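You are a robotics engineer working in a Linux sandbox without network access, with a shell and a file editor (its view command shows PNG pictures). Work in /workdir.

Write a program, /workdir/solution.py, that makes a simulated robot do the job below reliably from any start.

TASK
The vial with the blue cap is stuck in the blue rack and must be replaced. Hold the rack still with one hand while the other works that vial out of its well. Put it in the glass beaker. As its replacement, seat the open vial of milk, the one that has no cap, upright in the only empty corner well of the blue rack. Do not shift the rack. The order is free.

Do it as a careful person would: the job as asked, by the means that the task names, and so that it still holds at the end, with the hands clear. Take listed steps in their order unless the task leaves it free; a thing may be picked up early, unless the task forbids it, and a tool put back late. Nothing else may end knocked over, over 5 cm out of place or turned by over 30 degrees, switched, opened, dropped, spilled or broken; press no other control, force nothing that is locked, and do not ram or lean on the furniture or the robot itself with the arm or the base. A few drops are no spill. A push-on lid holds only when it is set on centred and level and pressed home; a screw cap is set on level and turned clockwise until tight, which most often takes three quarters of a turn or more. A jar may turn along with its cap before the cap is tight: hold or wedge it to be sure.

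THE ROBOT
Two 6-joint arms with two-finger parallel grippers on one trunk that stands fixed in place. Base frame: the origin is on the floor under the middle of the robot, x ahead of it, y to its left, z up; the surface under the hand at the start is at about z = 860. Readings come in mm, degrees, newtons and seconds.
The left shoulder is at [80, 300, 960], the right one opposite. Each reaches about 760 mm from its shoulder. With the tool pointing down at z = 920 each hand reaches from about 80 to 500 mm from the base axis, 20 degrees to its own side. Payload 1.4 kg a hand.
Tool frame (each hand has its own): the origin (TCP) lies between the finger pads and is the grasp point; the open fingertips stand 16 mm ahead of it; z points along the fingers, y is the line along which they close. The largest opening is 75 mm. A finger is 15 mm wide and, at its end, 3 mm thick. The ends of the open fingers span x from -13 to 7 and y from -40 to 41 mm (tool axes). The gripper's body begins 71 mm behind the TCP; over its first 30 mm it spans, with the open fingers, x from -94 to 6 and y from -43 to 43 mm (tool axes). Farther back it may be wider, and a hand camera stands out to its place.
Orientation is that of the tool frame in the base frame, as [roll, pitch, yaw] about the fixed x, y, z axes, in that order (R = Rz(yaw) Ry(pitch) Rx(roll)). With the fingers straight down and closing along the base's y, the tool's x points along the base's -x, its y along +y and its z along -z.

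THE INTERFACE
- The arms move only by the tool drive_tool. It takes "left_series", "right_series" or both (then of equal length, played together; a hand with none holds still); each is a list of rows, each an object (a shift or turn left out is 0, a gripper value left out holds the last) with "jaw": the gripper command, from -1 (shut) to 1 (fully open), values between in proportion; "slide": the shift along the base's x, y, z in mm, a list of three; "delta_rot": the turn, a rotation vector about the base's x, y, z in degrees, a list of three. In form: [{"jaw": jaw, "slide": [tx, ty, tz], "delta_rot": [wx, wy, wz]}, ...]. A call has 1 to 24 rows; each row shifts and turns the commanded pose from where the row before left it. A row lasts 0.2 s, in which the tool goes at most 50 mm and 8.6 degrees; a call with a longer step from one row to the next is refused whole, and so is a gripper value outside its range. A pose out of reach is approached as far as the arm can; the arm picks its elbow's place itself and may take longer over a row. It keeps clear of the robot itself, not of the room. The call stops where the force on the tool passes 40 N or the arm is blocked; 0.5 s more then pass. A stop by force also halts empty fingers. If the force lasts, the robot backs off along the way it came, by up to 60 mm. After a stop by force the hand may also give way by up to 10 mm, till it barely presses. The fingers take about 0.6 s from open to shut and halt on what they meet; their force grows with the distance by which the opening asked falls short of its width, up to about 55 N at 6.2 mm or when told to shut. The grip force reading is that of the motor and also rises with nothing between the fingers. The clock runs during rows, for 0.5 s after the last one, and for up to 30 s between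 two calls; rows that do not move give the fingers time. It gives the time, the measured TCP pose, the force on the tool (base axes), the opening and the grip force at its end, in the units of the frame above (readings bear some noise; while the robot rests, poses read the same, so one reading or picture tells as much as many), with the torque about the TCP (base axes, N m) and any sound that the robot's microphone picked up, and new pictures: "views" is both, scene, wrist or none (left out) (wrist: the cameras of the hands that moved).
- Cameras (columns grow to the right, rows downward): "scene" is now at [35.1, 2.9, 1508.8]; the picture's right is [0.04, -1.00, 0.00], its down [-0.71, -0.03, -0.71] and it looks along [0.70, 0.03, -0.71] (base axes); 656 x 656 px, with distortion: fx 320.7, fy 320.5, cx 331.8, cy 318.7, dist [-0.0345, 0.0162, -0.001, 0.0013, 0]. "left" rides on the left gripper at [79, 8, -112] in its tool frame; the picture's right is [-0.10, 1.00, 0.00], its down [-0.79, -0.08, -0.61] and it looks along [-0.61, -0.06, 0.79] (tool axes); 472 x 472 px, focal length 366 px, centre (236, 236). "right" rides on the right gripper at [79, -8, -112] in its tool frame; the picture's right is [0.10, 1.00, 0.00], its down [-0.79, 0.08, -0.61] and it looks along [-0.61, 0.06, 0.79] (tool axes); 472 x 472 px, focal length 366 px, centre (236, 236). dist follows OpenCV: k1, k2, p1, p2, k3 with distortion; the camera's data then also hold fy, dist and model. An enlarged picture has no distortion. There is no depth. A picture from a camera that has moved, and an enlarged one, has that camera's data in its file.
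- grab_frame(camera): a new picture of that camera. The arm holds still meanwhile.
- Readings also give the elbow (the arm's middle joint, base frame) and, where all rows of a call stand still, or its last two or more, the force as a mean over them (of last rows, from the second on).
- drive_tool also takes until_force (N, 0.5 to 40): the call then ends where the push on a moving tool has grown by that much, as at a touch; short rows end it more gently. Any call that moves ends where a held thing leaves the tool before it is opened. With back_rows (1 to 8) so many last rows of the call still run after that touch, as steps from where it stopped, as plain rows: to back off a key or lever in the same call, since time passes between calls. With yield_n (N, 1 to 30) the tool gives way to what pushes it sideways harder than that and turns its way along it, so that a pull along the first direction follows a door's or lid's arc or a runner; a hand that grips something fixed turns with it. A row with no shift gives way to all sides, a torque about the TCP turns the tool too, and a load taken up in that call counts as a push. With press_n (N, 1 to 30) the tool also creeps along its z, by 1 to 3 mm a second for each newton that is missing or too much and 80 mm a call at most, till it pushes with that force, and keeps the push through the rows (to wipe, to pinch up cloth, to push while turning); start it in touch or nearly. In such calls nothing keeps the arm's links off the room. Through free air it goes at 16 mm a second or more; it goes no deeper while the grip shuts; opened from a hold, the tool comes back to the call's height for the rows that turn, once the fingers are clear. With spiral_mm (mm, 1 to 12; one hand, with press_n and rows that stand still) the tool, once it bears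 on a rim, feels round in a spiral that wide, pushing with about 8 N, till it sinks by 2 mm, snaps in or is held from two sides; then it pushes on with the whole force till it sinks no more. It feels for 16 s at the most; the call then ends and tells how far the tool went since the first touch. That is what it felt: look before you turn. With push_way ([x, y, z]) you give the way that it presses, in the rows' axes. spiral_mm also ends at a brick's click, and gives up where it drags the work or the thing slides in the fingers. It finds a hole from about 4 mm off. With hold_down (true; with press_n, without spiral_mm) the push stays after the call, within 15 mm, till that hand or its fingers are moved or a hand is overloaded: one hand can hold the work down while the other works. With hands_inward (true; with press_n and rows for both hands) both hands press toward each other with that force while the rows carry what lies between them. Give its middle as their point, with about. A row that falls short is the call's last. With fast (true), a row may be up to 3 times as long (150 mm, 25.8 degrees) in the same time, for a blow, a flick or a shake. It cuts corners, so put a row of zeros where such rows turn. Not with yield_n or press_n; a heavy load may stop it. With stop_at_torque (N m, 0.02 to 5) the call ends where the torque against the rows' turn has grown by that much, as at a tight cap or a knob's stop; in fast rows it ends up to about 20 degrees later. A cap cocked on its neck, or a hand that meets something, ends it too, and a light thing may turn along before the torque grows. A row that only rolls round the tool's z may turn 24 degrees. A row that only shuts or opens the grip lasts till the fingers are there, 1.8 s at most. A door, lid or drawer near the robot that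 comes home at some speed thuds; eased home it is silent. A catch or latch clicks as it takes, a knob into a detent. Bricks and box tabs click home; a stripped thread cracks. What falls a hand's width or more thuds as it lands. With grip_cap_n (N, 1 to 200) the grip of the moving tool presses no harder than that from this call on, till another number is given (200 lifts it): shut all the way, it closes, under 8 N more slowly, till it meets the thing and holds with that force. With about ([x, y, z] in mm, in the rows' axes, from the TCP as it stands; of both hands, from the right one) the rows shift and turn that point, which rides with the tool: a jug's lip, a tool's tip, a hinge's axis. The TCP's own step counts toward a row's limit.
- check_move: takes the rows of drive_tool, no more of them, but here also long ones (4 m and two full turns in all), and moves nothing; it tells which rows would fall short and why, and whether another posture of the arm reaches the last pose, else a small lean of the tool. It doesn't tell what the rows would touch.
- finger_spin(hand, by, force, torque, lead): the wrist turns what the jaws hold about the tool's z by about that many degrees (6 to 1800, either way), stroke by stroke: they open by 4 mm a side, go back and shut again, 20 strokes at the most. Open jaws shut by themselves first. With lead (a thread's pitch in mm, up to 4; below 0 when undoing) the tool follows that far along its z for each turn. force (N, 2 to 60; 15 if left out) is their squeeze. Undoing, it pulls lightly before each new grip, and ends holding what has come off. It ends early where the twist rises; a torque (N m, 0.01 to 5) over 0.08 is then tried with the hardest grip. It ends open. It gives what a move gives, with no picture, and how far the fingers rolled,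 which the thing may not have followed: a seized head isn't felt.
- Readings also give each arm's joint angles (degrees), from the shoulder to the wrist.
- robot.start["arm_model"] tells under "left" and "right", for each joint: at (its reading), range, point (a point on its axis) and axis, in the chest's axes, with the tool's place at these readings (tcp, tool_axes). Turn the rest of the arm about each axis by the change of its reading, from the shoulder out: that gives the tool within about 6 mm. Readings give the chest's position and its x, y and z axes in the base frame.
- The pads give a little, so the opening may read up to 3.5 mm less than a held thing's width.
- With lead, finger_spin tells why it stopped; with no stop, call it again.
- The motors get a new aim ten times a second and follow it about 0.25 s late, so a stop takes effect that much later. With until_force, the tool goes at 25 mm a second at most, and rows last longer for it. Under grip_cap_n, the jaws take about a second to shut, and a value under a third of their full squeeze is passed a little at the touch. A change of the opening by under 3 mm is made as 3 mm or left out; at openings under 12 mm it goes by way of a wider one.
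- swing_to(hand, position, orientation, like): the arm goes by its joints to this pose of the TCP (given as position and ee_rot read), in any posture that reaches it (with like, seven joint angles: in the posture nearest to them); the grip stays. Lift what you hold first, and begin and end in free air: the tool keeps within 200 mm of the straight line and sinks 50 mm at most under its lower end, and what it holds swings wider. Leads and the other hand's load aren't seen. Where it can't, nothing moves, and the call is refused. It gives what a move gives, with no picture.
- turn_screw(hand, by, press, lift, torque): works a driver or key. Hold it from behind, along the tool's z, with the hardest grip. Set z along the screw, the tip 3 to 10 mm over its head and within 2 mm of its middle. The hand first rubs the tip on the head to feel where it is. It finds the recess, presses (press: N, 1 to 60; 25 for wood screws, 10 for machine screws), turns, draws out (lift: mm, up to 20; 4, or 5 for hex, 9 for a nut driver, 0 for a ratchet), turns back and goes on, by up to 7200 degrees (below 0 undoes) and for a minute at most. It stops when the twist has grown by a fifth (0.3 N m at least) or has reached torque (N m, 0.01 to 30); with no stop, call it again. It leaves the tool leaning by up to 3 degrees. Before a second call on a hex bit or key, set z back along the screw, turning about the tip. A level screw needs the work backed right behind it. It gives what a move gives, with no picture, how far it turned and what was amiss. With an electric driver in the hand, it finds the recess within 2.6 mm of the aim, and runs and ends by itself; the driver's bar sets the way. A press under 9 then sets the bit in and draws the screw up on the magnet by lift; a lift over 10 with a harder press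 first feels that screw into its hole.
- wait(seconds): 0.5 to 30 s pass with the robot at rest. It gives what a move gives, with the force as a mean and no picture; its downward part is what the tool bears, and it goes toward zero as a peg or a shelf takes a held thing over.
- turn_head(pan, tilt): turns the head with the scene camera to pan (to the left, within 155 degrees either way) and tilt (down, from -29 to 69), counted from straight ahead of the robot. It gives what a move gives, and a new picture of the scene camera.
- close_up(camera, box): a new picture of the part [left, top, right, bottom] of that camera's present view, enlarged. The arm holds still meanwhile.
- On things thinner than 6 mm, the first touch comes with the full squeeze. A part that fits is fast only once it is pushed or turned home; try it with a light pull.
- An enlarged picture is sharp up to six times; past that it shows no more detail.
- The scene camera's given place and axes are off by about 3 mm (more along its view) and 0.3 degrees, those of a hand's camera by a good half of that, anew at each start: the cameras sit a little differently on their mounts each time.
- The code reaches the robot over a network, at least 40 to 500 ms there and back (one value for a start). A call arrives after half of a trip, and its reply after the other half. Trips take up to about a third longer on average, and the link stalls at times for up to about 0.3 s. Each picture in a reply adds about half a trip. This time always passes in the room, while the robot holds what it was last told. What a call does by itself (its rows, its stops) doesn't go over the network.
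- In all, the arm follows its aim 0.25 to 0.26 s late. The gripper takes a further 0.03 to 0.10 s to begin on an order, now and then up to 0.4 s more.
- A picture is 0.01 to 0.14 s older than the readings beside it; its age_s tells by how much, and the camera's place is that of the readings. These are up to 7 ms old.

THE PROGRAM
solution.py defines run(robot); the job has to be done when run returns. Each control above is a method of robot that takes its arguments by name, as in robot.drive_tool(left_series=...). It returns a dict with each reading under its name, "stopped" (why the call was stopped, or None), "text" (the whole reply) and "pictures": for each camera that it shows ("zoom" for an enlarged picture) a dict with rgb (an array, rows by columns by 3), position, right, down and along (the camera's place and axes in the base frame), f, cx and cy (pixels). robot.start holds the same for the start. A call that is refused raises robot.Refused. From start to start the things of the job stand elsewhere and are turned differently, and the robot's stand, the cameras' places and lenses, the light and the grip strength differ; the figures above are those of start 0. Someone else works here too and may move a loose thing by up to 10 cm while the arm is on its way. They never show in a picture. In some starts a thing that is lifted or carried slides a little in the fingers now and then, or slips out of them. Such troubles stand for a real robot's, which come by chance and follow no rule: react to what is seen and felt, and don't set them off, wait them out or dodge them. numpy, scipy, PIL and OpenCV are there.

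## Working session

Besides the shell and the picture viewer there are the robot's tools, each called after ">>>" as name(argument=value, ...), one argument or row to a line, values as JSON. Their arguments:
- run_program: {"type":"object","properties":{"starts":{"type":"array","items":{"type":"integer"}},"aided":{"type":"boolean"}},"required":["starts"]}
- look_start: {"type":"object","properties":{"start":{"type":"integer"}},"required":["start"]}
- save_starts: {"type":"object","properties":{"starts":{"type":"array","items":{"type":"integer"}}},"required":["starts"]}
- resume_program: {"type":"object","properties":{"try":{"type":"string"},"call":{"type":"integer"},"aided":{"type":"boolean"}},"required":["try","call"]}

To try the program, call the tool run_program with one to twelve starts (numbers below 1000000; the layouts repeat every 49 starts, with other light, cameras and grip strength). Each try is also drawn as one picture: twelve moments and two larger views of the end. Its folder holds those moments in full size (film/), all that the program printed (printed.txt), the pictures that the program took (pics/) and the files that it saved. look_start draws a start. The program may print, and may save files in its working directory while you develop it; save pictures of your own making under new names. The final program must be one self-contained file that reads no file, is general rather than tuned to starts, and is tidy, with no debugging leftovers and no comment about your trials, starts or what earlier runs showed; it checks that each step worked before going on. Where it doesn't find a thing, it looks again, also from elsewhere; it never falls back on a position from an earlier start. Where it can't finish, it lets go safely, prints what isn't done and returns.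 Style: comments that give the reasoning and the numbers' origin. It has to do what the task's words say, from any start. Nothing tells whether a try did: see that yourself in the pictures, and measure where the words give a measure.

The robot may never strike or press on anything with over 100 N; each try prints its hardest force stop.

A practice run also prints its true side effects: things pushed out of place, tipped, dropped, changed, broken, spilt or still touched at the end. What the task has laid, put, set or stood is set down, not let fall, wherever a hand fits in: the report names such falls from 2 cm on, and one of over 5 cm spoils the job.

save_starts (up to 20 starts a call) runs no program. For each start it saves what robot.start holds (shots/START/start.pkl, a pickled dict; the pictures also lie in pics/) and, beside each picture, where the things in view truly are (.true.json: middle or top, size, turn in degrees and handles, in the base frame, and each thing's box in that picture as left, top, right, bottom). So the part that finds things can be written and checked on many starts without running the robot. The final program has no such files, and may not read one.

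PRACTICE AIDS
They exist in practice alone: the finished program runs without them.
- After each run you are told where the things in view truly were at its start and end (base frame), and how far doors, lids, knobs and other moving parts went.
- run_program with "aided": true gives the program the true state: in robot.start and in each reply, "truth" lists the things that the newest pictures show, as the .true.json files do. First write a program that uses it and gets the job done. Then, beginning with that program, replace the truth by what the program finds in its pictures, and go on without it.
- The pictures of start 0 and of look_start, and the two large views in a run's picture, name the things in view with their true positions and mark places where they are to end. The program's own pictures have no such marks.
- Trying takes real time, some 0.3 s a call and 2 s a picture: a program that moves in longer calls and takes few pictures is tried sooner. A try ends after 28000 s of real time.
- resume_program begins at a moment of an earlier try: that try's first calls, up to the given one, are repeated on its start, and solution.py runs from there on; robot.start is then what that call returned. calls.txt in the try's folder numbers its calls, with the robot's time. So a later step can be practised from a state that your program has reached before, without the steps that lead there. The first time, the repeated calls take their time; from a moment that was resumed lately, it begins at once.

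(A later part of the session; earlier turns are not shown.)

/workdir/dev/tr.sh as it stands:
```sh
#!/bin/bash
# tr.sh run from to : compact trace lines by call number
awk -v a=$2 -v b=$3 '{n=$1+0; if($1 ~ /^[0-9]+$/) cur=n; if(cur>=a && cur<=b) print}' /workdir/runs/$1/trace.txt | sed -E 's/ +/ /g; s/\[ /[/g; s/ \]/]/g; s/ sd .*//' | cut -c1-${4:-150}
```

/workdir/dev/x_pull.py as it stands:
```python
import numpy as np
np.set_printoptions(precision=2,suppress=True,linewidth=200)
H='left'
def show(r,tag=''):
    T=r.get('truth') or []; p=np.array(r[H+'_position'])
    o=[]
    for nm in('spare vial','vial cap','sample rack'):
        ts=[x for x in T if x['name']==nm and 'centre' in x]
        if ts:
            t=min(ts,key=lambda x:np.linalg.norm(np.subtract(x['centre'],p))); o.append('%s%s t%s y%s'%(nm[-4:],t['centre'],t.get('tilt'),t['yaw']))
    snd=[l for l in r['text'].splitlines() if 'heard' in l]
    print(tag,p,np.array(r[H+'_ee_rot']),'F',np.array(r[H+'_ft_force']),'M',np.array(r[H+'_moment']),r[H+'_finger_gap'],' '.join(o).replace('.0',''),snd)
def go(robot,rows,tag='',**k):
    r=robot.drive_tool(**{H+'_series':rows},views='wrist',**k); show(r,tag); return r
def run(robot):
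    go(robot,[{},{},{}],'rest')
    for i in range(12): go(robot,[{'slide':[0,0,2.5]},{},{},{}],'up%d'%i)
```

>>> resume_program(
  try="025_start107",
  call=32,
  aided=true,
)

```text
start 107: the program ran to its end; ended at 83 s after 13 calls; force stops 0; side effects: rack tray5 is still touched; spare vial/cap is still touched; picture: runs/026_start107/film.png
truly, at the start (base frame, mm): sample rack middle [498.0, 207.0, 903.0], turned -73.0 degrees; lab beaker middle [457.0, -96.0, 907.0], turned 162.0 degrees; spare vial middle [505.0, -285.0, 898.0], turned 151.0 degrees; vial cap middle [386.0, 341.0, 958.0], turned 17.0 degrees; sample vial middle [386.0, 341.0, 923.0], turned 17.0 degrees; mixer switch middle [648.0, -140.0, 896.0], turned to 0.0 degrees (shut 0.0, open 60.0); vial cap middle [518.0, 381.0, 958.0], turned 17.0 degrees; right bench drawer middle [502.0, -63.0, 718.0], slid to 0.0 (shut 0.0, open 360.0); sample vial middle [518.0, 381.0, 923.0], turned 17.0 degrees; vial cap middle [531.0, 337.0, 958.0], turned 17.0 degrees; sample vial middle [531.0, 337.0, 923.0], turned 17.0 degrees; vortex mixer plug middle [728.0, -368.0, 935.0], turned 180.0 degrees; vortex mixer cord middle [743.0, -277.0, 870.0]; vial cap middle [544.0, 293.0, 958.0], turned 17.0 degrees; vial cap middle [439.0, 165.0, 958.0], turned 17.0 degrees; sample vial middle [544.0, 293.0, 923.0], turned 17.0 degrees
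truly, at the end (base frame, mm): sample rack middle [498.0, 207.0, 903.0], turned -73.0 degrees; spare vial middle [438.0, 165.0, 923.0], turned 20.0 degrees; lab beaker middle [457.0, -96.0, 907.0], turned 162.0 degrees; vial cap middle [438.0, 166.0, 978.0], turned 16.0 degrees; vial cap middle [610.0, 73.0, 958.0], turned 17.0 degrees; vial cap middle [597.0, 117.0, 958.0], turned 17.0 degrees; sample vial middle [610.0, 73.0, 923.0], turned 17.0 degrees; sample vial middle [597.0, 117.0, 923.0], turned 17.0 degrees; vial cap middle [584.0, 161.0, 958.0], turned 17.0 degrees; sample vial middle [584.0, 161.0, 923.0], turned 17.0 degrees; vial cap middle [571.0, 205.0, 958.0], turned 17.0 degrees; sample vial middle [571.0, 205.0, 923.0], turned 17.0 degrees; vial cap middle [557.0, 249.0, 958.0], turned 17.0 degrees; sample vial middle [557.0, 249.0, 923.0], turned 17.0 degrees; vial cap middle [544.0, 293.0, 958.0], turned 17.0 degrees; sample vial middle [544.0, 293.0, 923.0], turned 17.0 degrees
truly, parts that move: mixer switch turns from 0 (shut) to 60 (open) degrees: 0 at the start, 0 to 0 on the way, 0 at the end; right bench drawer slides from 0 (shut) to 360 (open) mm: 0 at the start, 0 to 0 on the way, 0 at the end; right bay front latch turns from 0 (shut) to 90 (open) degrees: 90 at the start, 90 to 90 on the way, 90 at the end
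rest [438.  167.2 967.7] [175.9  47.2 156.4] F [-1.3  0.6  1.3] M [0.05 0.08 0.04] 39.9 vial[439, 166, 923] t1 y17  cap[439, 166, 958] t1 y17 rack[498, 207, 903] t0 y-73 []
up0 [438.2 167.6 967.8] [175.9  47.2 156.4] F [-2.9  1.8 -0.3] M [-0.02 -0.06  0.01] 39.9 vial[439, 166, 923] t1 y17  cap[439, 166, 958] t1 y17 rack[498, 207, 903] t0 y-73 []
up1 [437.8 167.6 967.9] [175.9  47.1 156.4] F [-3.3  1.5 -1.1] M [ 0.02 -0.07 -0.03] 39.9 vial[438, 166, 923] t1 y17  cap[439, 166, 958] t1 y17 rack[498, 207, 903] t0 y-73 []
up2 [436.9 168.1 967.9] [175.9  46.7 156.4] F [-2.4  1.2 -1.7] M [-0.03 -0.07 -0.01] 39.9 vial[437, 166, 923] t1 y16  cap[438, 166, 958] t1 y16 rack[498, 207, 903] t0 y-73 []
up3 [436.6 168.1 970.1] [175.9  46.5 156.5] F [-2.   1.8 -2. ] M [ 0.03 -0.05 -0.05] 39.9 vial[437, 166, 925] t1 y16  cap[437, 166, 960] t1 y16 rack[498, 207, 903] t0 y-73 []
up4 [436.5 168.1 971.1] [176.   46.4 156.5] F [-1.7  0.6 -2.5] M [-0.03 -0.04 -0.03] 39.9 vial[436, 166, 926] t1 y16  cap[437, 166, 961] t1 y16 rack[498, 207, 903] t0 y-73 []
up5 [436.4 167.6 972.6] [176.   46.3 156.4] F [-0.8  0.8 -2.5] M [-0.04 -0.07 -0.01] 39.9 vial[436, 166, 928] t1 y16  cap[437, 166, 963] t1 y16 rack[498, 207, 903] t0 y-73 []
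up6 [436.7 167.6 974.8] [176.   46.2 156.4] F [ 0.  1. -3.] M [-0.04 -0.11 -0.02] 39.9 vial[437, 166, 930] t1 y16  cap[437, 166, 965] t1 y16 rack[498, 207, 903] t0 y-73 []
up7 [436.8 167.5 976.9] [176.   46.1 156.4] F [-0.3  0.5 -3.6] M [-0.01 -0.07 -0.01] 39.9 vial[437, 166, 932] t1 y16  cap[437, 166, 966] t1 y16 rack[498, 207, 903] t0 y-73 []
up8 [437.  167.5 978.8] [176.   46.1 156.4] F [ 0.6  1.2 -1.7] M [-0.01 -0.07 -0.07] 39.9 vial[437, 166, 934] t1 y16  cap[437, 166, 969] t1 y16 rack[498, 207, 903] t0 y-73 []
up9 [436.9 167.6 980.8] [176.   46.  156.4] F [-0.5  0.8 -3.6] M [-0.03 -0.19 -0.05] 39.9 vial[437, 166, 936] t1 y16  cap[437, 166, 971] t1 y16 rack[498, 207, 903] t0 y-73 []
up10 [436.9 167.5 985.1] [176.   46.  156.4] F [-0.2 -0.1 -2.5] M [ 0.01 -0.06  0.  ] 39.9 vial[438, 165, 923] t0 y20  cap[438, 166, 975] t1 y16 rack[498, 207, 903] t0 y-73 ['heard: pop']
up11 [437.5 167.3 987.9] [176.   46.1 156.4] F [-1.2  1.3 -2.5] M [-0.02 -0.03 -0.01] 39.9 vial[438, 165, 923] t0 y20  cap[438, 166, 978] t1 y16 rack[498, 207, 903] t0 y-73 []
```

```bash
cd /workdir; cat >> dev/x_pull.py <<'EOF'
def run(robot):
    go(robot,[{'jaw':-1},{},{},{},{},{},{}],'grip',grip_cap_n=12)
    go(robot,[{'slide':[1,0,2.5]}]*4+[{}],'up')
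    for i in range(10): go(robot,[{'slide':[0,0,3]},{},{},{}],'up%d'%i)
    for i in range(3): go(robot,[{'slide':[0,0,4]}]*4,'up%d'%i)
EOF
dev/tr.sh 024_start92 1 400 | grep -n -B8 -A3 "STOPPED" | cut -c1-170
```

```text
141-117 fit milk [509.1 -203.2 862.4] moved [-3.2 0.9 1.4] lean [-0.2 0.] 0.30 ERR [-0.3 1.4 2.4] tilt 0
142-118 209.9 L pick_up [500.4 -193.8 932.7] lag [-2.5 1.9 4.7] [0. -0.2 0.3] F [-7 6 -1] gap 63.7 0
143-119 211.5 L pick_up [504. -198.2 933.2] lag [-1.6 0.2 7.] [-0.2 -0.5 0.3] F [-6 6 -1] gap 63.7 0
144-120 212.7 L pick_up [505.1 -198.9 932.4] lag [-0.9 -0.6 8.5] [-0.4 -0.6 0.4] F [-3 3 1] gap 63.7 0
145-121 214.1 L pick_up [505. -198.2 930.7] lag [-0.7 -0.5 8.7] [-0.4 -0.7 0.4] F [6 -6 1] gap 63.7 0
146-122 view pick_up TRUE beaker[692.2 -330.2] vial[508.2 -204.2 860.] t0
147-122 fit milk [509.5 -203. 863.1] moved [0.1 0.4 0.7] lean [0.2 -0.2] 0.30 ERR [0.1 1.7 3.1] tilt 0
148-123 218.7 L grasp [504.1 -198.6 928.8] lag [-1.6 -0.9 6.8] [-0.3 -0.4 0.2] F [-8 6 0] gap 32.8 27
149:!! 124 STOPPED stopped in row 7 (left hand): the held thing left the tool; the commanded pose is now the measured one
150-124 221.0 L raise_to [503.8 -197.6 958.7] lag [0. 0. 0.] [0. 0. 0.] F [-8 7 -2] gap 13.3 0
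151-Setback: the left hand was stopped: stopped in row 7 (left hand): the held thing left the tool; the commanded pose is now the measured one.
152-125 222.6 L back_off [503.5 -197.7 985.8] lag [-0.1 -0.3 9.1] [-0.6 -0.5 0.] F [-6 5 -1] gap 0.0 44
```

>>> resume_program(
  try="025_start107",
  call=31,
  aided=true,
)

```text
start 107: the program ran to its end; ended at 88 s after 15 calls; force stops 0; side effects: rack tray5 is still touched; spare vial/cap is still touched; picture: runs/027_start107/film.png
truly, at the start (base frame, mm): sample rack middle [498.0, 207.0, 903.0], turned -73.0 degrees; lab beaker middle [457.0, -96.0, 907.0], turned 162.0 degrees; spare vial middle [505.0, -285.0, 898.0], turned 151.0 degrees; vial cap middle [386.0, 341.0, 958.0], turned 17.0 degrees; sample vial middle [386.0, 341.0, 923.0], turned 17.0 degrees; mixer switch middle [648.0, -140.0, 896.0], turned to 0.0 degrees (shut 0.0, open 60.0); vial cap middle [518.0, 381.0, 958.0], turned 17.0 degrees; right bench drawer middle [502.0, -63.0, 718.0], slid to 0.0 (shut 0.0, open 360.0); sample vial middle [518.0, 381.0, 923.0], turned 17.0 degrees; vial cap middle [531.0, 337.0, 958.0], turned 17.0 degrees; sample vial middle [531.0, 337.0, 923.0], turned 17.0 degrees; vortex mixer plug middle [728.0, -368.0, 935.0], turned 180.0 degrees; vortex mixer cord middle [743.0, -277.0, 870.0]; vial cap middle [544.0, 293.0, 958.0], turned 17.0 degrees; vial cap middle [439.0, 165.0, 958.0], turned 17.0 degrees; sample vial middle [544.0, 293.0, 923.0], turned 17.0 degrees
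truly, at the end (base frame, mm): sample rack middle [498.0, 207.0, 903.0], turned -73.0 degrees; spare vial middle [440.0, 165.0, 1002.0], turned 16.0 degrees; lab beaker middle [457.0, -96.0, 907.0], turned 162.0 degrees; vial cap middle [440.0, 165.0, 1037.0], turned 16.0 degrees; vial cap middle [610.0, 73.0, 958.0], turned 17.0 degrees; vial cap middle [597.0, 117.0, 958.0], turned 17.0 degrees; sample vial middle [610.0, 73.0, 923.0], turned 17.0 degrees; sample vial middle [597.0, 117.0, 923.0], turned 17.0 degrees; vial cap middle [584.0, 161.0, 958.0], turned 17.0 degrees; sample vial middle [584.0, 161.0, 923.0], turned 17.0 degrees; vial cap middle [571.0, 205.0, 958.0], turned 17.0 degrees; sample vial middle [571.0, 205.0, 923.0], turned 17.0 degrees; vial cap middle [557.0, 249.0, 958.0], turned 17.0 degrees; sample vial middle [557.0, 249.0, 923.0], turned 17.0 degrees; vial cap middle [544.0, 293.0, 958.0], turned 17.0 degrees; vial cap middle [386.0, 341.0, 958.0], turned 17.0 degrees
truly, parts that move: mixer switch turns from 0 (shut) to 60 (open) degrees: 0 at the start, 0 to 0 on the way, 0 at the end; right bench drawer slides from 0 (shut) to 360 (open) mm: 0 at the start, 0 to 0 on the way, 0 at the end; right bay front latch turns from 0 (shut) to 90 (open) degrees: 90 at the start, 90 to 90 on the way, 90 at the end
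8] t0 y16 rack[498, 207, 903] t0 y-73 []
up [440.3 167.4 972.6] [176.   46.8 156.6] F [-3.6  1.  -2.6] M [ 0.01 -0.03  0.01] 40.3 vial[440, 165, 929] t1 y16  cap[440, 165, 964] t1 y16 rack[498, 207, 903] t0 y-73 []
up0 [441.1 167.6 975. ] [176.   46.9 156.6] F [-4.3  1.3 -1.8] M [-0.02 -0.04  0.  ] 40.3 vial[440, 165, 931] t1 y16  cap[441, 165, 966] t1 y16 rack[498, 207, 903] t0 y-73 []
up1 [440.5 167.6 977. ] [176.   46.6 156.6] F [-2.9  1.6 -3.1] M [-0.01 -0.06  0.04] 40.3 vial[439, 165, 933] t1 y16  cap[440, 165, 968] t1 y16 rack[498, 207, 903] t0 y-73 []
up2 [440.2 167.6 978.2] [176.   46.4 156.6] F [-2.   0.6 -2.3] M [-0.06 -0.05  0.01] 40.3 vial[439, 166, 934] t1 y16  cap[440, 166, 969] t1 y16 rack[498, 207, 903] t0 y-73 []
up3 [439.9 167.9 980.1] [176.   46.3 156.6] F [-1.5  0.7 -2.2] M [-0.01 -0.11 -0.01] 40.3 vial[439, 166, 936] t1 y16  cap[440, 166, 971] t1 y16 rack[498, 207, 903] t0 y-73 []
up4 [440.  167.3 982.7] [176.   46.2 156.6] F [-0.7  1.4 -1.7] M [-0.01 -0.02  0.02] 40.3 vial[439, 166, 938] t1 y16  cap[440, 165, 973] t1 y16 rack[498, 207, 903] t0 y-73 []
up5 [439.8 167.2 985. ] [176.1  46.  156.6] F [-0.9  0.  -2.1] M [0.01 0.01 0.02] 40.3 vial[439, 166, 941] t1 y16  cap[440, 166, 976] t1 y16 rack[498, 207, 903] t0 y-73 []
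up6 [439.4 167.8 986.7] [176.1  45.8 156.6] F [-0.5  0.3 -3.3] M [ 0.03 -0.06  0.01] 40.3 vial[438, 166, 942] t2 y16  cap[439, 166, 977] t2 y16 rack[498, 207, 903] t0 y-73 []
up7 [439.6 167.3 989. ] [176.1  45.8 156.6] F [ 0.1  0.5 -3.3] M [-0.01 -0.04 -0.02] 40.3 vial[438, 166, 945] t2 y16  cap[439, 166, 980] t2 y16 rack[498, 207, 903] t0 y-73 []
up8 [440.1 167.2 992.6] [176.1  45.8 156.6] F [-0.9  1.1 -2.8] M [-0.01 -0.06 -0.01] 40.3 vial[439, 166, 948] t2 y16  cap[440, 166, 983] t2 y16 rack[498, 207, 903] t0 y-73 []
up9 [441.1 167.1 997.2] [176.1  46.  156.6] F [-0.7 -0.2 -1.5] M [ 0.01 -0.1   0.  ] 40.3 vial[440, 165, 953] t1 y16  cap[441, 165, 988] t1 y16 rack[498, 207, 903] t0 y-73 []
up0 [ 440.5  167.8 1011.8] [176.1  45.8 156.7] F [-0.5 -0.2 -3.4] M [-0.02 -0.06  0.03] 40.3 vial[439, 166, 967] t2 y16  cap[440, 165, 1002] t2 y16 rack[498, 207, 903] t0 y-73 []
up1 [ 441.   167.3 1028.6] [176.1  46.  156.6] F [-0.4  0.1 -2.9] M [ 0.03 -0.02  0.  ] 40.3 vial[440, 165, 984] t1 y16  cap[440, 165, 1019] t1 y16 rack[498, 207, 903] t0 y-73 []
up2 [ 440.9  167.3 1045.5] [176.   46.2 156.6] F [-1.4  1.3 -4.3] M [-0.04 -0.09  0.01] 40.3 vial[440, 165, 1001] t1 y16  cap[441, 165, 1036] t1 y16 rack[498, 207, 903] t0 y-73 []
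```

```bash
cd /workdir; cat >> dev/x_pull.py <<'EOF'
def run(robot):
    go(robot,[{'jaw':-1},{},{},{},{},{},{}],'grip',grip_cap_n=200)
    go(robot,[{'slide':[1,0,2.5]}]*4+[{}],'up')
    for i in range(8): go(robot,[{'slide':[0,0,3]},{},{},{}],'up%d'%i)
    for i in range(2): go(robot,[{'slide':[0,0,4]}]*4,'up%d'%i)
EOF
```

```text
(no output)
```

>>> resume_program(
  try="025_start107",
  call=31,
  aided=true,
)

```text
start 107: the program ran to its end; ended at 81 s after 12 calls; force stops 0; side effects: rack tray5 is still touched; spare vial/cap is still touched; picture: runs/028_start107/film.png
truly, at the start (base frame, mm): sample rack middle [498.0, 207.0, 903.0], turned -73.0 degrees; lab beaker middle [457.0, -96.0, 907.0], turned 162.0 degrees; spare vial middle [505.0, -285.0, 898.0], turned 151.0 degrees; vial cap middle [386.0, 341.0, 958.0], turned 17.0 degrees; sample vial middle [386.0, 341.0, 923.0], turned 17.0 degrees; mixer switch middle [648.0, -140.0, 896.0], turned to 0.0 degrees (shut 0.0, open 60.0); vial cap middle [518.0, 381.0, 958.0], turned 17.0 degrees; right bench drawer middle [502.0, -63.0, 718.0], slid to 0.0 (shut 0.0, open 360.0); sample vial middle [518.0, 381.0, 923.0], turned 17.0 degrees; vial cap middle [531.0, 337.0, 958.0], turned 17.0 degrees; sample vial middle [531.0, 337.0, 923.0], turned 17.0 degrees; vortex mixer plug middle [728.0, -368.0, 935.0], turned 180.0 degrees; vortex mixer cord middle [743.0, -277.0, 870.0]; vial cap middle [544.0, 293.0, 958.0], turned 17.0 degrees; vial cap middle [439.0, 165.0, 958.0], turned 17.0 degrees; sample vial middle [544.0, 293.0, 923.0], turned 17.0 degrees
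truly, at the end (base frame, mm): sample rack middle [498.0, 207.0, 903.0], turned -73.0 degrees; spare vial middle [440.0, 165.0, 977.0], turned 16.0 degrees; lab beaker middle [457.0, -96.0, 907.0], turned 162.0 degrees; vial cap middle [441.0, 165.0, 1012.0], turned 16.0 degrees; vial cap middle [610.0, 73.0, 958.0], turned 17.0 degrees; vial cap middle [597.0, 117.0, 958.0], turned 17.0 degrees; sample vial middle [610.0, 73.0, 923.0], turned 17.0 degrees; sample vial middle [597.0, 117.0, 923.0], turned 17.0 degrees; vial cap middle [584.0, 161.0, 958.0], turned 17.0 degrees; sample vial middle [584.0, 161.0, 923.0], turned 17.0 degrees; vial cap middle [571.0, 205.0, 958.0], turned 17.0 degrees; sample vial middle [571.0, 205.0, 923.0], turned 17.0 degrees; vial cap middle [557.0, 249.0, 958.0], turned 17.0 degrees; vial cap middle [544.0, 293.0, 958.0], turned 17.0 degrees; sample vial middle [557.0, 249.0, 923.0], turned 17.0 degrees; vial cap middle [386.0, 341.0, 958.0], turned 17.0 degrees
truly, parts that move: mixer switch turns from 0 (shut) to 60 (open) degrees: 0 at the start, 0 to 0 on the way, 0 at the end; right bench drawer slides from 0 (shut) to 360 (open) mm: 0 at the start, 0 to 0 on the way, 0 at the end
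grip [438.  167.2 967.7] [175.9  47.2 156.4] F [-0.4  1.1  1.2] M [0.   0.05 0.02] 39.9 vial[439, 166, 923] t1 y17  cap[439, 166, 958] t1 y17 rack[498, 207, 903] t0 y-73 []
up [440.  167.8 972. ] [175.9  46.8 156.5] F [-3.9  0.6 -1.5] M [ 0.   -0.06 -0.01] 39.9 vial[440, 165, 927] t1 y17  cap[440, 165, 962] t1 y17 rack[498, 207, 903] t0 y-73 []
up0 [440.5 167.9 974.2] [176.   46.7 156.6] F [-3.1 -0.2 -1.4] M [-0.02 -0.09  0.05] 39.9 vial[440, 165, 930] t1 y16  cap[441, 165, 964] t1 y16 rack[498, 207, 903] t0 y-73 []
up1 [440.4 167.5 976.7] [176.   46.6 156.6] F [-3.   1.1 -2.2] M [-0.01 -0.12  0.01] 39.9 vial[440, 165, 932] t1 y16  cap[441, 165, 967] t1 y16 rack[498, 207, 903] t0 y-73 []
up2 [440.1 167.4 978. ] [176.   46.4 156.5] F [-2.1  1.1 -2.6] M [-0.03 -0.02  0.02] 39.9 vial[440, 165, 933] t1 y16  cap[440, 165, 968] t1 y16 rack[498, 207, 903] t0 y-73 []
up3 [440.  167.1 981. ] [176.   46.2 156.5] F [-2.   0.9 -1.4] M [-0.02 -0.08 -0.01] 39.9 vial[440, 165, 936] t1 y16  cap[440, 165, 971] t1 y16 rack[498, 207, 903] t0 y-73 []
up4 [440.9 167.4 983.5] [176.   46.3 156.6] F [-1.2  1.5 -1.6] M [-0.01 -0.04  0.04] 39.9 vial[440, 165, 939] t1 y16  cap[441, 165, 974] t1 y16 rack[498, 207, 903] t0 y-73 []
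up5 [439.4 167.5 984.3] [176.   45.9 156.6] F [-0.5 -0.2 -2.1] M [0.01 0.01 0.03] 39.9 vial[439, 165, 939] t2 y16  cap[440, 166, 974] t2 y16 rack[498, 207, 903] t0 y-73 []
up6 [439.5 167.7 986.5] [176.   45.8 156.6] F [-0.3  0.3 -3.2] M [ 0.03 -0.07  0.01] 39.9 vial[439, 165, 941] t2 y16  cap[440, 166, 976] t2 y16 rack[498, 207, 903] t0 y-73 []
up7 [439.7 167.7 988.4] [176.   45.8 156.6] F [ 0.4  0.2 -3.2] M [-0.01 -0.03 -0.01] 39.9 vial[439, 165, 943] t2 y16  cap[440, 165, 978] t2 y16 rack[498, 207, 903] t0 y-73 []
up0 [ 440.7  168.1 1005.7] [176.   45.9 156.6] F [ 2.5 -1.2 -2.1] M [-0.03 -0.09  0.04] 39.9 vial[440, 165, 961] t2 y16  cap[441, 165, 995] t2 y16 rack[498, 207, 903] t0 y-73 []
up1 [ 440.7  167.7 1022.1] [176.   45.9 156.6] F [-0.8  0.4 -3.1] M [-0.02 -0.08  0.04] 39.9 vial[440, 165, 977] t2 y16  cap[441, 165, 1012] t2 y16 rack[498, 207, 903] t0 y-73 []
```

```bash
cd /workdir; cat >> dev/x_pull.py <<'EOF'
def run(robot):
    go(robot,[{'slide':[1,0,2.5]}]*4+[{}],'up')
    for i in range(8): go(robot,[{'slide':[0,0,3]},{},{},{}],'up%d'%i)
    for i in range(1): go(robot,[{'slide':[0,0,4]}]*4,'up%d'%i)
EOF
```

```text
(no output)
```

>>> resume_program(
  try="025_start107",
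  call=32,
  aided=true,
)

```text
start 107: the program ran to its end; ended at 79 s after 10 calls; force stops 0; side effects: rack tray5 is still touched; spare vial/cap is still touched; picture: runs/029_start107/film.png
truly, at the start (base frame, mm): sample rack middle [498.0, 207.0, 903.0], turned -73.0 degrees; lab beaker middle [457.0, -96.0, 907.0], turned 162.0 degrees; spare vial middle [505.0, -285.0, 898.0], turned 151.0 degrees; vial cap middle [386.0, 341.0, 958.0], turned 17.0 degrees; sample vial middle [386.0, 341.0, 923.0], turned 17.0 degrees; mixer switch middle [648.0, -140.0, 896.0], turned to 0.0 degrees (shut 0.0, open 60.0); vial cap middle [518.0, 381.0, 958.0], turned 17.0 degrees; right bench drawer middle [502.0, -63.0, 718.0], slid to 0.0 (shut 0.0, open 360.0); sample vial middle [518.0, 381.0, 923.0], turned 17.0 degrees; vial cap middle [531.0, 337.0, 958.0], turned 17.0 degrees; sample vial middle [531.0, 337.0, 923.0], turned 17.0 degrees; vortex mixer plug middle [728.0, -368.0, 935.0], turned 180.0 degrees; vortex mixer cord middle [743.0, -277.0, 870.0]; vial cap middle [544.0, 293.0, 958.0], turned 17.0 degrees; vial cap middle [439.0, 165.0, 958.0], turned 17.0 degrees; sample vial middle [544.0, 293.0, 923.0], turned 17.0 degrees
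truly, at the end (base frame, mm): sample rack middle [498.0, 207.0, 903.0], turned -73.0 degrees; spare vial middle [440.0, 165.0, 960.0], turned 16.0 degrees; lab beaker middle [457.0, -96.0, 907.0], turned 162.0 degrees; vial cap middle [441.0, 165.0, 995.0], turned 16.0 degrees; vial cap middle [610.0, 73.0, 958.0], turned 17.0 degrees; vial cap middle [597.0, 117.0, 958.0], turned 17.0 degrees; sample vial middle [610.0, 73.0, 923.0], turned 17.0 degrees; sample vial middle [597.0, 117.0, 923.0], turned 17.0 degrees; vial cap middle [584.0, 161.0, 958.0], turned 17.0 degrees; sample vial middle [584.0, 161.0, 923.0], turned 17.0 degrees; vial cap middle [571.0, 205.0, 958.0], turned 17.0 degrees; sample vial middle [571.0, 205.0, 923.0], turned 17.0 degrees; vial cap middle [557.0, 249.0, 958.0], turned 17.0 degrees; sample vial middle [557.0, 249.0, 923.0], turned 17.0 degrees; vial cap middle [544.0, 293.0, 958.0], turned 17.0 degrees; sample vial middle [544.0, 293.0, 923.0], turned 17.0 degrees
truly, parts that move: mixer switch turns from 0 (shut) to 60 (open) degrees: 0 at the start, 0 to 0 on the way, 0 at the end; right bench drawer slides from 0 (shut) to 360 (open) mm: 0 at the start, 0 to 0 on the way, 0 at the end
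up [440.1 167.7 972. ] [175.9  46.8 156.6] F [-3.4  0.9 -0.4] M [ 0.   -0.1   0.04] 39.9 vial[440, 165, 927] t1 y17  cap[441, 165, 962] t1 y17 rack[498, 207, 903] t0 y-73 []
up0 [440.4 167.5 974. ] [176.   46.6 156.6] F [-3.2  0.8 -2.5] M [ 0.03 -0.08  0.02] 39.9 vial[440, 165, 929] t1 y17  cap[441, 165, 964] t1 y16 rack[498, 207, 903] t0 y-73 []
up1 [440.4 167.5 976.5] [176.   46.5 156.6] F [-3.4  1.  -1.8] M [ 0.02 -0.01  0.03] 39.9 vial[440, 165, 931] t1 y16  cap[441, 165, 966] t1 y16 rack[498, 207, 903] t0 y-73 []
up2 [440.2 167.7 977.9] [176.   46.3 156.6] F [-2.  -0.1 -2.6] M [-0.02 -0.09  0.02] 39.9 vial[440, 165, 933] t1 y16  cap[440, 165, 968] t1 y16 rack[498, 207, 903] t0 y-73 []
up3 [440.3 167.7 980.8] [176.   46.2 156.6] F [-1.9  1.  -1.9] M [ 0.01 -0.03  0.01] 39.9 vial[440, 165, 936] t1 y16  cap[441, 165, 971] t1 y16 rack[498, 207, 903] t0 y-73 []
up4 [440.1 167.8 982.3] [176.   46.1 156.6] F [-1.3 -0.6 -2.5] M [0.01 0.   0.03] 39.9 vial[440, 165, 937] t1 y16  cap[440, 165, 972] t1 y16 rack[498, 207, 903] t0 y-73 []
up5 [439.9 167.9 984.6] [176.   45.9 156.6] F [-0.7  0.8 -1.9] M [-0.02 -0.04  0.01] 39.9 vial[439, 165, 939] t2 y16  cap[440, 166, 974] t2 y16 rack[498, 207, 903] t0 y-73 []
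up6 [439.8 167.6 986.8] [176.   45.8 156.6] F [ 0.2  1.3 -2. ] M [-0.02 -0.08  0.02] 39.9 vial[439, 165, 942] t2 y16  cap[440, 166, 976] t2 y16 rack[498, 207, 903] t0 y-73 []
up7 [439.8 167.4 989. ] [176.   45.8 156.5] F [ 1.2 -0.2 -2.5] M [-0.03 -0.06  0.03] 39.9 vial[439, 165, 944] t2 y16  cap[440, 165, 979] t2 y16 rack[498, 207, 903] t0 y-73 []
up0 [ 440.4  167.5 1004.6] [176.   45.8 156.6] F [-2.7  0.9 -4.7] M [-0.01 -0.14  0.01] 39.9 vial[439, 165, 960] t2 y16  cap[440, 165, 994] t2 y16 rack[498, 207, 903] t0 y-73 []
```

```bash
cd /workdir; cat >> dev/x_pull.py <<'EOF'
def show(r,tag=''):
    T=r.get('truth') or []; p=np.array(r[H+'_position'])
    o=[]
    for nm in('spare vial','vial cap','sample rack'):
        ts=[x for x in T if x['name']==nm and 'centre' in x]
        if ts:
            t=min(ts,key=lambda x:np.linalg.norm(np.subtract(x['centre'],p))); o.append('%s t%s y%s'%(t['centre'],t.get('tilt'),t['yaw']))
    snd=[l for l in r['text'].splitlines() if 'heard' in l]
    print(tag,p,'F',np.array(r[H+'_ft_force']),' '.join(o).replace('.0',''),snd)
    if snd: raise SystemExit
def run(robot):
  try:
    go(robot,[{'slide':[1,0,2.5]}]*2+[{}],'up')
    for d in ([7,0],[0,6],[0,-6],[-5,0]):
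        go(robot,[{'slide':[d[0]/3,d[1]/3,0]}]*3+[{}],'side%s'%d)
        for i in range(3): go(robot,[{'slide':[0,0,2.5]}]*4,'up%d'%i)
        go(robot,[{'slide':[-d[0]/12,-d[1]/12,-2.5]}]*12+[{'slide':[0,0,-2.5]}]*4+[{'slide':[0,0,2.5]}]*4,'down')
  except SystemExit: pass
EOF
```

```text
(no output)
```

>>> resume_program(
  try="025_start107",
  call=32,
  aided=true,
)

```text
start 107: the program ran to its end; ended at 105 s after 20 calls; force stops 0; side effects: spare vial/cap came off; rack tray5 is still touched; spare vial/cap is still touched; picture: runs/030_start107/film.png
truly, at the start (base frame, mm): sample rack middle [498.0, 207.0, 903.0], turned -73.0 degrees; lab beaker middle [457.0, -96.0, 907.0], turned 162.0 degrees; spare vial middle [505.0, -285.0, 898.0], turned 151.0 degrees; vial cap middle [386.0, 341.0, 958.0], turned 17.0 degrees; sample vial middle [386.0, 341.0, 923.0], turned 17.0 degrees; mixer switch middle [648.0, -140.0, 896.0], turned to 0.0 degrees (shut 0.0, open 60.0); vial cap middle [518.0, 381.0, 958.0], turned 17.0 degrees; right bench drawer middle [502.0, -63.0, 718.0], slid to 0.0 (shut 0.0, open 360.0); sample vial middle [518.0, 381.0, 923.0], turned 17.0 degrees; vial cap middle [531.0, 337.0, 958.0], turned 17.0 degrees; sample vial middle [531.0, 337.0, 923.0], turned 17.0 degrees; vortex mixer plug middle [728.0, -368.0, 935.0], turned 180.0 degrees; vortex mixer cord middle [743.0, -277.0, 870.0]; vial cap middle [544.0, 293.0, 958.0], turned 17.0 degrees; vial cap middle [439.0, 165.0, 958.0], turned 17.0 degrees; sample vial middle [544.0, 293.0, 923.0], turned 17.0 degrees
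truly, at the end (base frame, mm): sample rack middle [498.0, 207.0, 903.0], turned -73.0 degrees; spare vial middle [436.0, 166.0, 940.0], turned 17.0 degrees; lab beaker middle [457.0, -96.0, 907.0], turned 162.0 degrees; vial cap middle [434.0, 166.0, 981.0], turned 17.0 degrees; vial cap middle [610.0, 73.0, 958.0], turned 17.0 degrees; vial cap middle [597.0, 117.0, 958.0], turned 17.0 degrees; sample vial middle [610.0, 73.0, 923.0], turned 17.0 degrees; sample vial middle [597.0, 117.0, 923.0], turned 17.0 degrees; vial cap middle [584.0, 161.0, 958.0], turned 17.0 degrees; sample vial middle [584.0, 161.0, 923.0], turned 17.0 degrees; vial cap middle [571.0, 205.0, 958.0], turned 17.0 degrees; sample vial middle [571.0, 205.0, 923.0], turned 17.0 degrees; vial cap middle [557.0, 249.0, 958.0], turned 17.0 degrees; sample vial middle [557.0, 249.0, 923.0], turned 17.0 degrees; vial cap middle [544.0, 293.0, 958.0], turned 17.0 degrees; vial cap middle [386.0, 341.0, 958.0], turned 17.0 degrees
truly, parts that move: mixer switch turns from 0 (shut) to 60 (open) degrees: 0 at the start, 0 to 0 on the way, 0 at the end; right bench drawer slides from 0 (shut) to 360 (open) mm: 0 at the start, 0 to 0 on the way, 0 at the end
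up [437.6 167.9 968. ] F [-3.3  1.2 -0.3] [438, 166, 923] t1 y17 [438, 166, 958] t1 y17 [498, 207, 903] t0 y-73 []
side[7, 0] [441.  167.4 968.1] F [-6.4  0.8 -0.1] [440, 164, 923] t1 y16 [441, 164, 958] t1 y16 [498, 207, 903] t0 y-73 []
up0 [441.5 167.3 973.8] F [-3.5 -0.1 -1.8] [440, 164, 929] t2 y16 [441, 164, 964] t2 y16 [498, 207, 903] t0 y-73 []
up1 [442.  167.2 981.5] F [-3.5  0.7 -2.6] [441, 164, 936] t2 y16 [442, 164, 971] t2 y16 [498, 207, 903] t0 y-73 []
up2 [442.4 166.9 989.8] F [-1.6  1.1 -3.2] [441, 164, 944] t2 y16 [442, 164, 979] t2 y16 [498, 207, 903] t0 y-73 []
down [439.9 165.7 967.9] F [-1.9  0.4 -1.8] [440, 164, 923] t1 y16 [441, 165, 958] t1 y16 [498, 207, 903] t0 y-73 []
side[0, 6] [440.5 168.3 967.7] F [ 1.  -1.6  1.2] [440, 164, 923] t1 y16 [441, 165, 958] t1 y16 [498, 207, 903] t0 y-73 []
up0 [438.1 170.3 971.9] F [-0.7 -1.6 -3.2] [437, 166, 927] t2 y16 [438, 167, 962] t2 y16 [498, 207, 903] t0 y-73 []
up1 [438.  170.3 981.1] F [ 0.6 -0.2 -1.3] [437, 166, 936] t2 y16 [438, 167, 971] t2 y16 [498, 207, 903] t0 y-73 []
up2 [437.9 170.4 991.4] F [-1.7  0.  -4. ] [437, 167, 946] t2 y16 [438, 167, 981] t2 y16 [498, 207, 903] t0 y-73 []
down [439.7 167.  968. ] F [-1.8  0.9 -0.7] [440, 165, 923] t1 y16 [440, 165, 958] t1 y16 [498, 207, 903] t0 y-73 []
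side[0, -6] [438.9 164.7 968.2] F [-3.5  1.6 -0.5] [439, 164, 923] t1 y16 [440, 164, 958] t1 y16 [498, 207, 903] t0 y-73 []
up0 [437.6 163.9 973.6] F [-2.1  1.4 -1.7] [438, 163, 929] t1 y17 [438, 163, 964] t1 y17 [498, 207, 903] t0 y-73 []
up1 [438.  164.  981.3] F [-0.9 -0.1 -1.8] [438, 163, 936] t2 y17 [439, 163, 971] t2 y17 [498, 207, 903] t0 y-73 []
up2 [438.  163.5 989.9] F [-0.6  1.8 -4.4] [438, 163, 944] t2 y17 [439, 163, 979] t2 y17 [498, 207, 903] t0 y-73 []
down [439.5 166.7 968. ] F [-3.3 -0.2 -1.3] [440, 164, 923] t1 y17 [440, 164, 958] t1 y17 [498, 207, 903] t0 y-73 []
side[-5, 0] [439.  165.5 967.9] F [ 3.5 -0.7  0.4] [440, 164, 923] t1 y17 [440, 164, 958] t1 y17 [498, 207, 903] t0 y-73 []
up0 [436.3 166.9 973.3] F [ 1.   0.6 -3.4] [437, 165, 928] t1 y17 [437, 166, 963] t1 y17 [498, 207, 903] t0 y-73 []
up1 [436.1 166.9 981.1] F [ 1.4  1.5 -4.5] [436, 166, 936] t1 y17 [437, 166, 971] t1 y17 [498, 207, 903] t0 y-73 []
up2 [433.6 168.6 990.9] F [ 0.5 -0.2 -2.4] [436, 166, 940] t4 y17 [434, 166, 981] t1 y17 [498, 207, 903] t0 y-73 ['heard: pop']
```

```bash
cd /workdir; cat >> dev/x_pull.py <<'EOF'
def show(r,tag=''):
    T=r.get('truth') or []; p=np.array(r[H+'_position'])
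    o=[]
    for nm in('spare vial','vial cap'):
        ts=[x for x in T if x['name']==nm and 'centre' in x]
        if ts:
            t=min(ts,key=lambda x:np.linalg.norm(np.subtract(x['centre'],p))); o.append('%s t%s'%(t['centre'],t.get('tilt')))
    snd=[l for l in r['text'].splitlines() if 'heard' in l]
    print(tag,p,r[H+'_ee_rot'][1],'F',np.array(r[H+'_ft_force']),' '.join(o).replace('.0',''),snd or '')
    if snd: raise SystemExit
def run(robot):
  try:
    for i in range(22): go(robot,[{'slide':[0,0,.25]}]*3+[{}]*3,'%d'%i)
  except SystemExit: pass
EOF
```

```text
(no output)
```

>>> resume_program(
  try="030_start107",
  call=51,
  aided=true,
)

```text
start 107: the program ran to its end; ended at 106 s after 1 calls; force stops 0; side effects: spare vial/cap came off; rack tray5 is still touched; spare vial/cap is still touched; picture: runs/031_start107/film.png
truly, at the start (base frame, mm): sample rack middle [498.0, 207.0, 903.0], turned -73.0 degrees; lab beaker middle [457.0, -96.0, 907.0], turned 162.0 degrees; spare vial middle [505.0, -285.0, 898.0], turned 151.0 degrees; vial cap middle [386.0, 341.0, 958.0], turned 17.0 degrees; sample vial middle [386.0, 341.0, 923.0], turned 17.0 degrees; mixer switch middle [648.0, -140.0, 896.0], turned to 0.0 degrees (shut 0.0, open 60.0); vial cap middle [518.0, 381.0, 958.0], turned 17.0 degrees; right bench drawer middle [502.0, -63.0, 718.0], slid to 0.0 (shut 0.0, open 360.0); sample vial middle [518.0, 381.0, 923.0], turned 17.0 degrees; vial cap middle [531.0, 337.0, 958.0], turned 17.0 degrees; sample vial middle [531.0, 337.0, 923.0], turned 17.0 degrees; vortex mixer plug middle [728.0, -368.0, 935.0], turned 180.0 degrees; vortex mixer cord middle [743.0, -277.0, 870.0]; vial cap middle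 [544.0, 293.0, 958.0], turned 17.0 degrees; vial cap middle [439.0, 165.0, 958.0], turned 17.0 degrees; sample vial middle [544.0, 293.0, 923.0], turned 17.0 degrees
truly, at the end (base frame, mm): sample rack middle [498.0, 207.0, 903.0], turned -73.0 degrees; spare vial middle [440.0, 165.0, 923.0], turned 17.0 degrees; lab beaker middle [457.0, -96.0, 907.0], turned 162.0 degrees; vial cap middle [434.0, 167.0, 970.0], turned 17.0 degrees; vial cap middle [610.0, 73.0, 958.0], turned 17.0 degrees; vial cap middle [597.0, 117.0, 958.0], turned 17.0 degrees; sample vial middle [610.0, 73.0, 923.0], turned 17.0 degrees; sample vial middle [597.0, 117.0, 923.0], turned 17.0 degrees; vial cap middle [584.0, 161.0, 958.0], turned 17.0 degrees; sample vial middle [584.0, 161.0, 923.0], turned 17.0 degrees; vial cap middle [571.0, 205.0, 958.0], turned 17.0 degrees; sample vial middle [571.0, 205.0, 923.0], turned 17.0 degrees; vial cap middle [557.0, 249.0, 958.0], turned 17.0 degrees; sample vial middle [557.0, 249.0, 923.0], turned 17.0 degrees; vial cap middle [544.0, 293.0, 958.0], turned 17.0 degrees; vial cap middle [386.0, 341.0, 958.0], turned 17.0 degrees
truly, parts that move: mixer switch turns from 0 (shut) to 60 (open) degrees: 0 at the start, 0 to 0 on the way, 0 at the end; right bench drawer slides from 0 (shut) to 360 (open) mm: 0 at the start, 0 to 0 on the way, 0 at the end
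0 [433.7 168.2 980.3] 45.9 F [ 0.  0. -2.] [440, 165, 923] t0 [434, 167, 970] t2 ['heard: pop']
```

```bash
cd /workdir; cat >> dev/x_pull.py <<'EOF'
def show(r,tag=''):
    T=r.get('truth') or []; p=np.array(r[H+'_position'])
    o=[]
    for nm in('spare vial','vial cap'):
        ts=[x for x in T if x['name']==nm and 'centre' in x]
        if ts:
            t=min(ts,key=lambda x:np.linalg.norm(np.subtract(x['centre'],p))); o.append('%s t%s'%(t['centre'],t.get('tilt')))
    snd=[l for l in r['text'].splitlines() if 'heard' in l]
    print(tag,p,r[H+'_ee_rot'][1],'F',np.array(r[H+'_ft_force']),' '.join(o).replace('.0',''),snd or '')
def run(robot):
    print({k:v for k,v in robot.start.items() if k not in('pictures','truth','arm_model')})
    go(robot,[{'slide':[0,0,2]}]*5,'up')
    go(robot,[{'slide':[2,-.8,0]}]*3,'side')
    go(robot,[{'slide':[0,0,-2.5]}]*6,'down')
    for i in range(9): go(robot,[{'slide':[0,0,-1.5]}]*4,'%d'%i)
    for i in range(7): go(robot,[{'slide':[0,0,3]}]*4,'up%d'%i)
EOF
```

```text
(no output)
```

>>> resume_program(
  try="031_start107",
  call=52,
  aided=true,
)

```text
start 107: the program ran to its end; ended at 139 s after 19 calls; force stops 0; side effects: rack tray5 is still touched; spare vial/cap is still touched; picture: runs/032_start107/film.png
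truly, at the start (base frame, mm): sample rack middle [498.0, 207.0, 903.0], turned -73.0 degrees; lab beaker middle [457.0, -96.0, 907.0], turned 162.0 degrees; spare vial middle [505.0, -285.0, 898.0], turned 151.0 degrees; vial cap middle [386.0, 341.0, 958.0], turned 17.0 degrees; sample vial middle [386.0, 341.0, 923.0], turned 17.0 degrees; mixer switch middle [648.0, -140.0, 896.0], turned to 0.0 degrees (shut 0.0, open 60.0); vial cap middle [518.0, 381.0, 958.0], turned 17.0 degrees; right bench drawer middle [502.0, -63.0, 718.0], slid to 0.0 (shut 0.0, open 360.0); sample vial middle [518.0, 381.0, 923.0], turned 17.0 degrees; vial cap middle [531.0, 337.0, 958.0], turned 17.0 degrees; sample vial middle [531.0, 337.0, 923.0], turned 17.0 degrees; vortex mixer plug middle [728.0, -368.0, 935.0], turned 180.0 degrees; vortex mixer cord middle [743.0, -277.0, 870.0]; vial cap middle [544.0, 293.0, 958.0], turned 17.0 degrees; vial cap middle [439.0, 165.0, 958.0], turned 17.0 degrees; sample vial middle [544.0, 293.0, 923.0], turned 17.0 degrees
truly, at the end (base frame, mm): sample rack middle [498.0, 207.0, 903.0], turned -73.0 degrees; spare vial middle [437.0, 166.0, 923.0], turned 17.0 degrees; lab beaker middle [457.0, -96.0, 907.0], turned 162.0 degrees; vial cap middle [440.0, 164.0, 996.0], turned 16.0 degrees; vial cap middle [610.0, 73.0, 958.0], turned 17.0 degrees; vial cap middle [597.0, 117.0, 958.0], turned 17.0 degrees; sample vial middle [610.0, 73.0, 923.0], turned 17.0 degrees; sample vial middle [597.0, 117.0, 923.0], turned 17.0 degrees; vial cap middle [584.0, 161.0, 958.0], turned 17.0 degrees; sample vial middle [584.0, 161.0, 923.0], turned 17.0 degrees; vial cap middle [571.0, 205.0, 958.0], turned 17.0 degrees; sample vial middle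 [571.0, 205.0, 923.0], turned 17.0 degrees; vial cap middle [558.0, 249.0, 958.0], turned 17.0 degrees; sample vial middle [558.0, 249.0, 923.0], turned 17.0 degrees; vial cap middle [544.0, 293.0, 958.0], turned 17.0 degrees; vial cap middle [386.0, 341.0, 958.0], turned 17.0 degrees
truly, parts that move: mixer switch turns from 0 (shut) to 60 (open) degrees: 0 at the start, 0 to 0 on the way, 0 at the end; right bench drawer slides from 0 (shut) to 360 (open) mm: 0 at the start, 0 to 0 on the way, 0 at the end
e_rot': [175.9, 45.9, 156.7], 'left_ft_force': [-0.4, 0.7, -3.4], 'left_mean force': [-0.26, 0.36, -3.89], 'left_moment': [-0.03, -0.09, 0.04], 'left_finger_gap': 39.9, 'left_grasp_force': 52.3, 'left_joint angles': [20.5, -3.1, 0.0, 117.1, 20.0, 92.1, -2.0], 'left_elbow': [65.1, 298.1, 1224.1], 'right_position': [534.9, 68.9, 955.8], 'right_ee_rot': [177.4, 46.6, -145.8], 'right_ft_force': [0.5, -0.6, 6.5], 'right_mean force': [-0.44, -0.02, 7.09], 'right_moment': [0.03, 0.01, -0.01], 'right_finger_gap': 0.0, 'right_grasp_force': 36.1, 'right_joint angles': [37.6, 44.4, 0.0, 58.3, 30.6, 89.9, 2.3], 'right_elbow': [222.0, -174.9, 1149.0], "left joints allow a turn about the tool's z of": [120.0, -120.0], 'chest position': [-0.1, 0.1, 960.0], 'chest axes': [[1.0, 0.0, 0.0001], [0.0, 1.0, 0.0], [-0.0001, 0.0, 1.0]], 'head pan, tilt': [0.0, 48.0], 'heard': 'pop'}
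up [432.9 168.4 992.3] 45.9 F [ 0.1 -0.2 -2.4] [440, 165, 923] t0 [433, 167, 982] t2 
side [437.4 166.9 998.2] 46.6 F [-4.   2.3 -3.4] [440, 165, 923] t0 [438, 165, 988] t1 
down [439.6 165.2 988. ] 47.1 F [0.2 0.1 2.5] [440, 165, 923] t0 [440, 164, 978] t1 
0 [440.2 165.9 983.3] 47.1 F [0.  0.1 1.6] [440, 165, 923] t0 [441, 164, 973] t1 
1 [441.4 165.3 977.9] 47.3 F [ 0.7 -0.2  2.4] [440, 165, 923] t0 [442, 163, 968] t1 
2 [444.3 163.6 977.5] 48.4 F [ 0.  -0.4  3.6] [440, 164, 923] t0 [445, 162, 968] t1 
3 [448.2 162.8 977.3] 49.9 F [ 0.  -0.5  6.9] [440, 164, 923] t0 [449, 160, 968] t3 
4 [449.6 161.6 977.3] 50.8 F [0.  0.1 7.7] [440, 164, 923] t0 [451, 160, 969] t4 
5 [451.9 161.6 976.9] 51.8 F [-3.3 -0.1 10.1] [440, 164, 923] t1 [453, 159, 969] t5 
6 [454.4 159.5 976.5] 53.1 F [-2.2  1.6  8.7] [440, 164, 923] t1 [457, 158, 969] t6 
7 [458.5 158.5 976.4] 54.4 F [-2.6  0.4  9.6] [440, 164, 923] t1 [461, 156, 969] t7 
8 [461.5 157.7 976.3] 55.5 F [-3.6 -0.1 12. ] [440, 164, 923] t1 [464, 155, 969] t8 
up0 [461.4 156.8 977.1] 55.1 F [-1.6  1.1  3.1] [440, 164, 923] t0 [464, 155, 970] t7 
up1 [457.  159.  977.4] 53.0 F [-1.2  0.3  1.1] [437, 165, 923] t0 [459, 157, 969] t5 
up2 [451.8 160.6 977.5] 50.8 F [0.7 0.9 0.3] [437, 166, 923] t0 [454, 159, 969] t3 
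up3 [442.6 164.3 977.9] 47.5 F [-1.5  0.7 -1.2] [437, 166, 923] t0 [443, 163, 968] t1 
up4 [439.8 164.9 984.9] 46.2 F [ 3.7 -0.5 -1.4] [437, 166, 923] t0 [440, 164, 975] t2 
up5 [439.4 165.8 994.5] 45.9 F [ 1.   0.6 -2.5] [437, 166, 923] t0 [440, 164, 984] t2 
up6 [ 439.8  165.3 1006.2] 46.1 F [ 0.2  0.2 -3.2] [437, 166, 923] t0 [440, 164, 996] t2
```

```bash
cd /workdir; cat >> dev/x_pull.py <<'EOF'
def show(r,tag=''):
    T=r.get('truth') or []; p=np.array(r[H+'_position'])
    o=[]
    for nm in('spare vial','vial cap','sample rack'):
        ts=[x for x in T if x['name']==nm and 'centre' in x]
        if ts:
            t=min(ts,key=lambda x:np.linalg.norm(np.subtract(x['centre'],p))); o.append('%s t%s'%(t['centre'],t.get('tilt')))
    print(tag,p,r[H+'_ee_rot'][1],'F',np.array(r[H+'_ft_force']),round(r[H+'_grasp_force']),' '.join(o).replace('.0',''),r.get('heard') or '')
    if r.get('heard'): raise SystemExit
def run(robot):
  try:
    go(robot,[{'jaw':-1},{},{},{},{},{},{}],'grip',grip_cap_n=12)
    go(robot,[{'slide':[.3,0,2.5]}]*8+[{}],'up')
    for d in ([-1,.4],[.4,1],[-.4,-1],[1,-.4]):
        for i in range(4): go(robot,[{'slide':[d[0],d[1],0]}]*4+[{}]*3,'%s %d'%(d,4*i+4))
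        go(robot,[{'slide':[-2*d[0],-2*d[1],0]}]*8,'back')
  except SystemExit: pass
EOF
```

```text
(no output)
```

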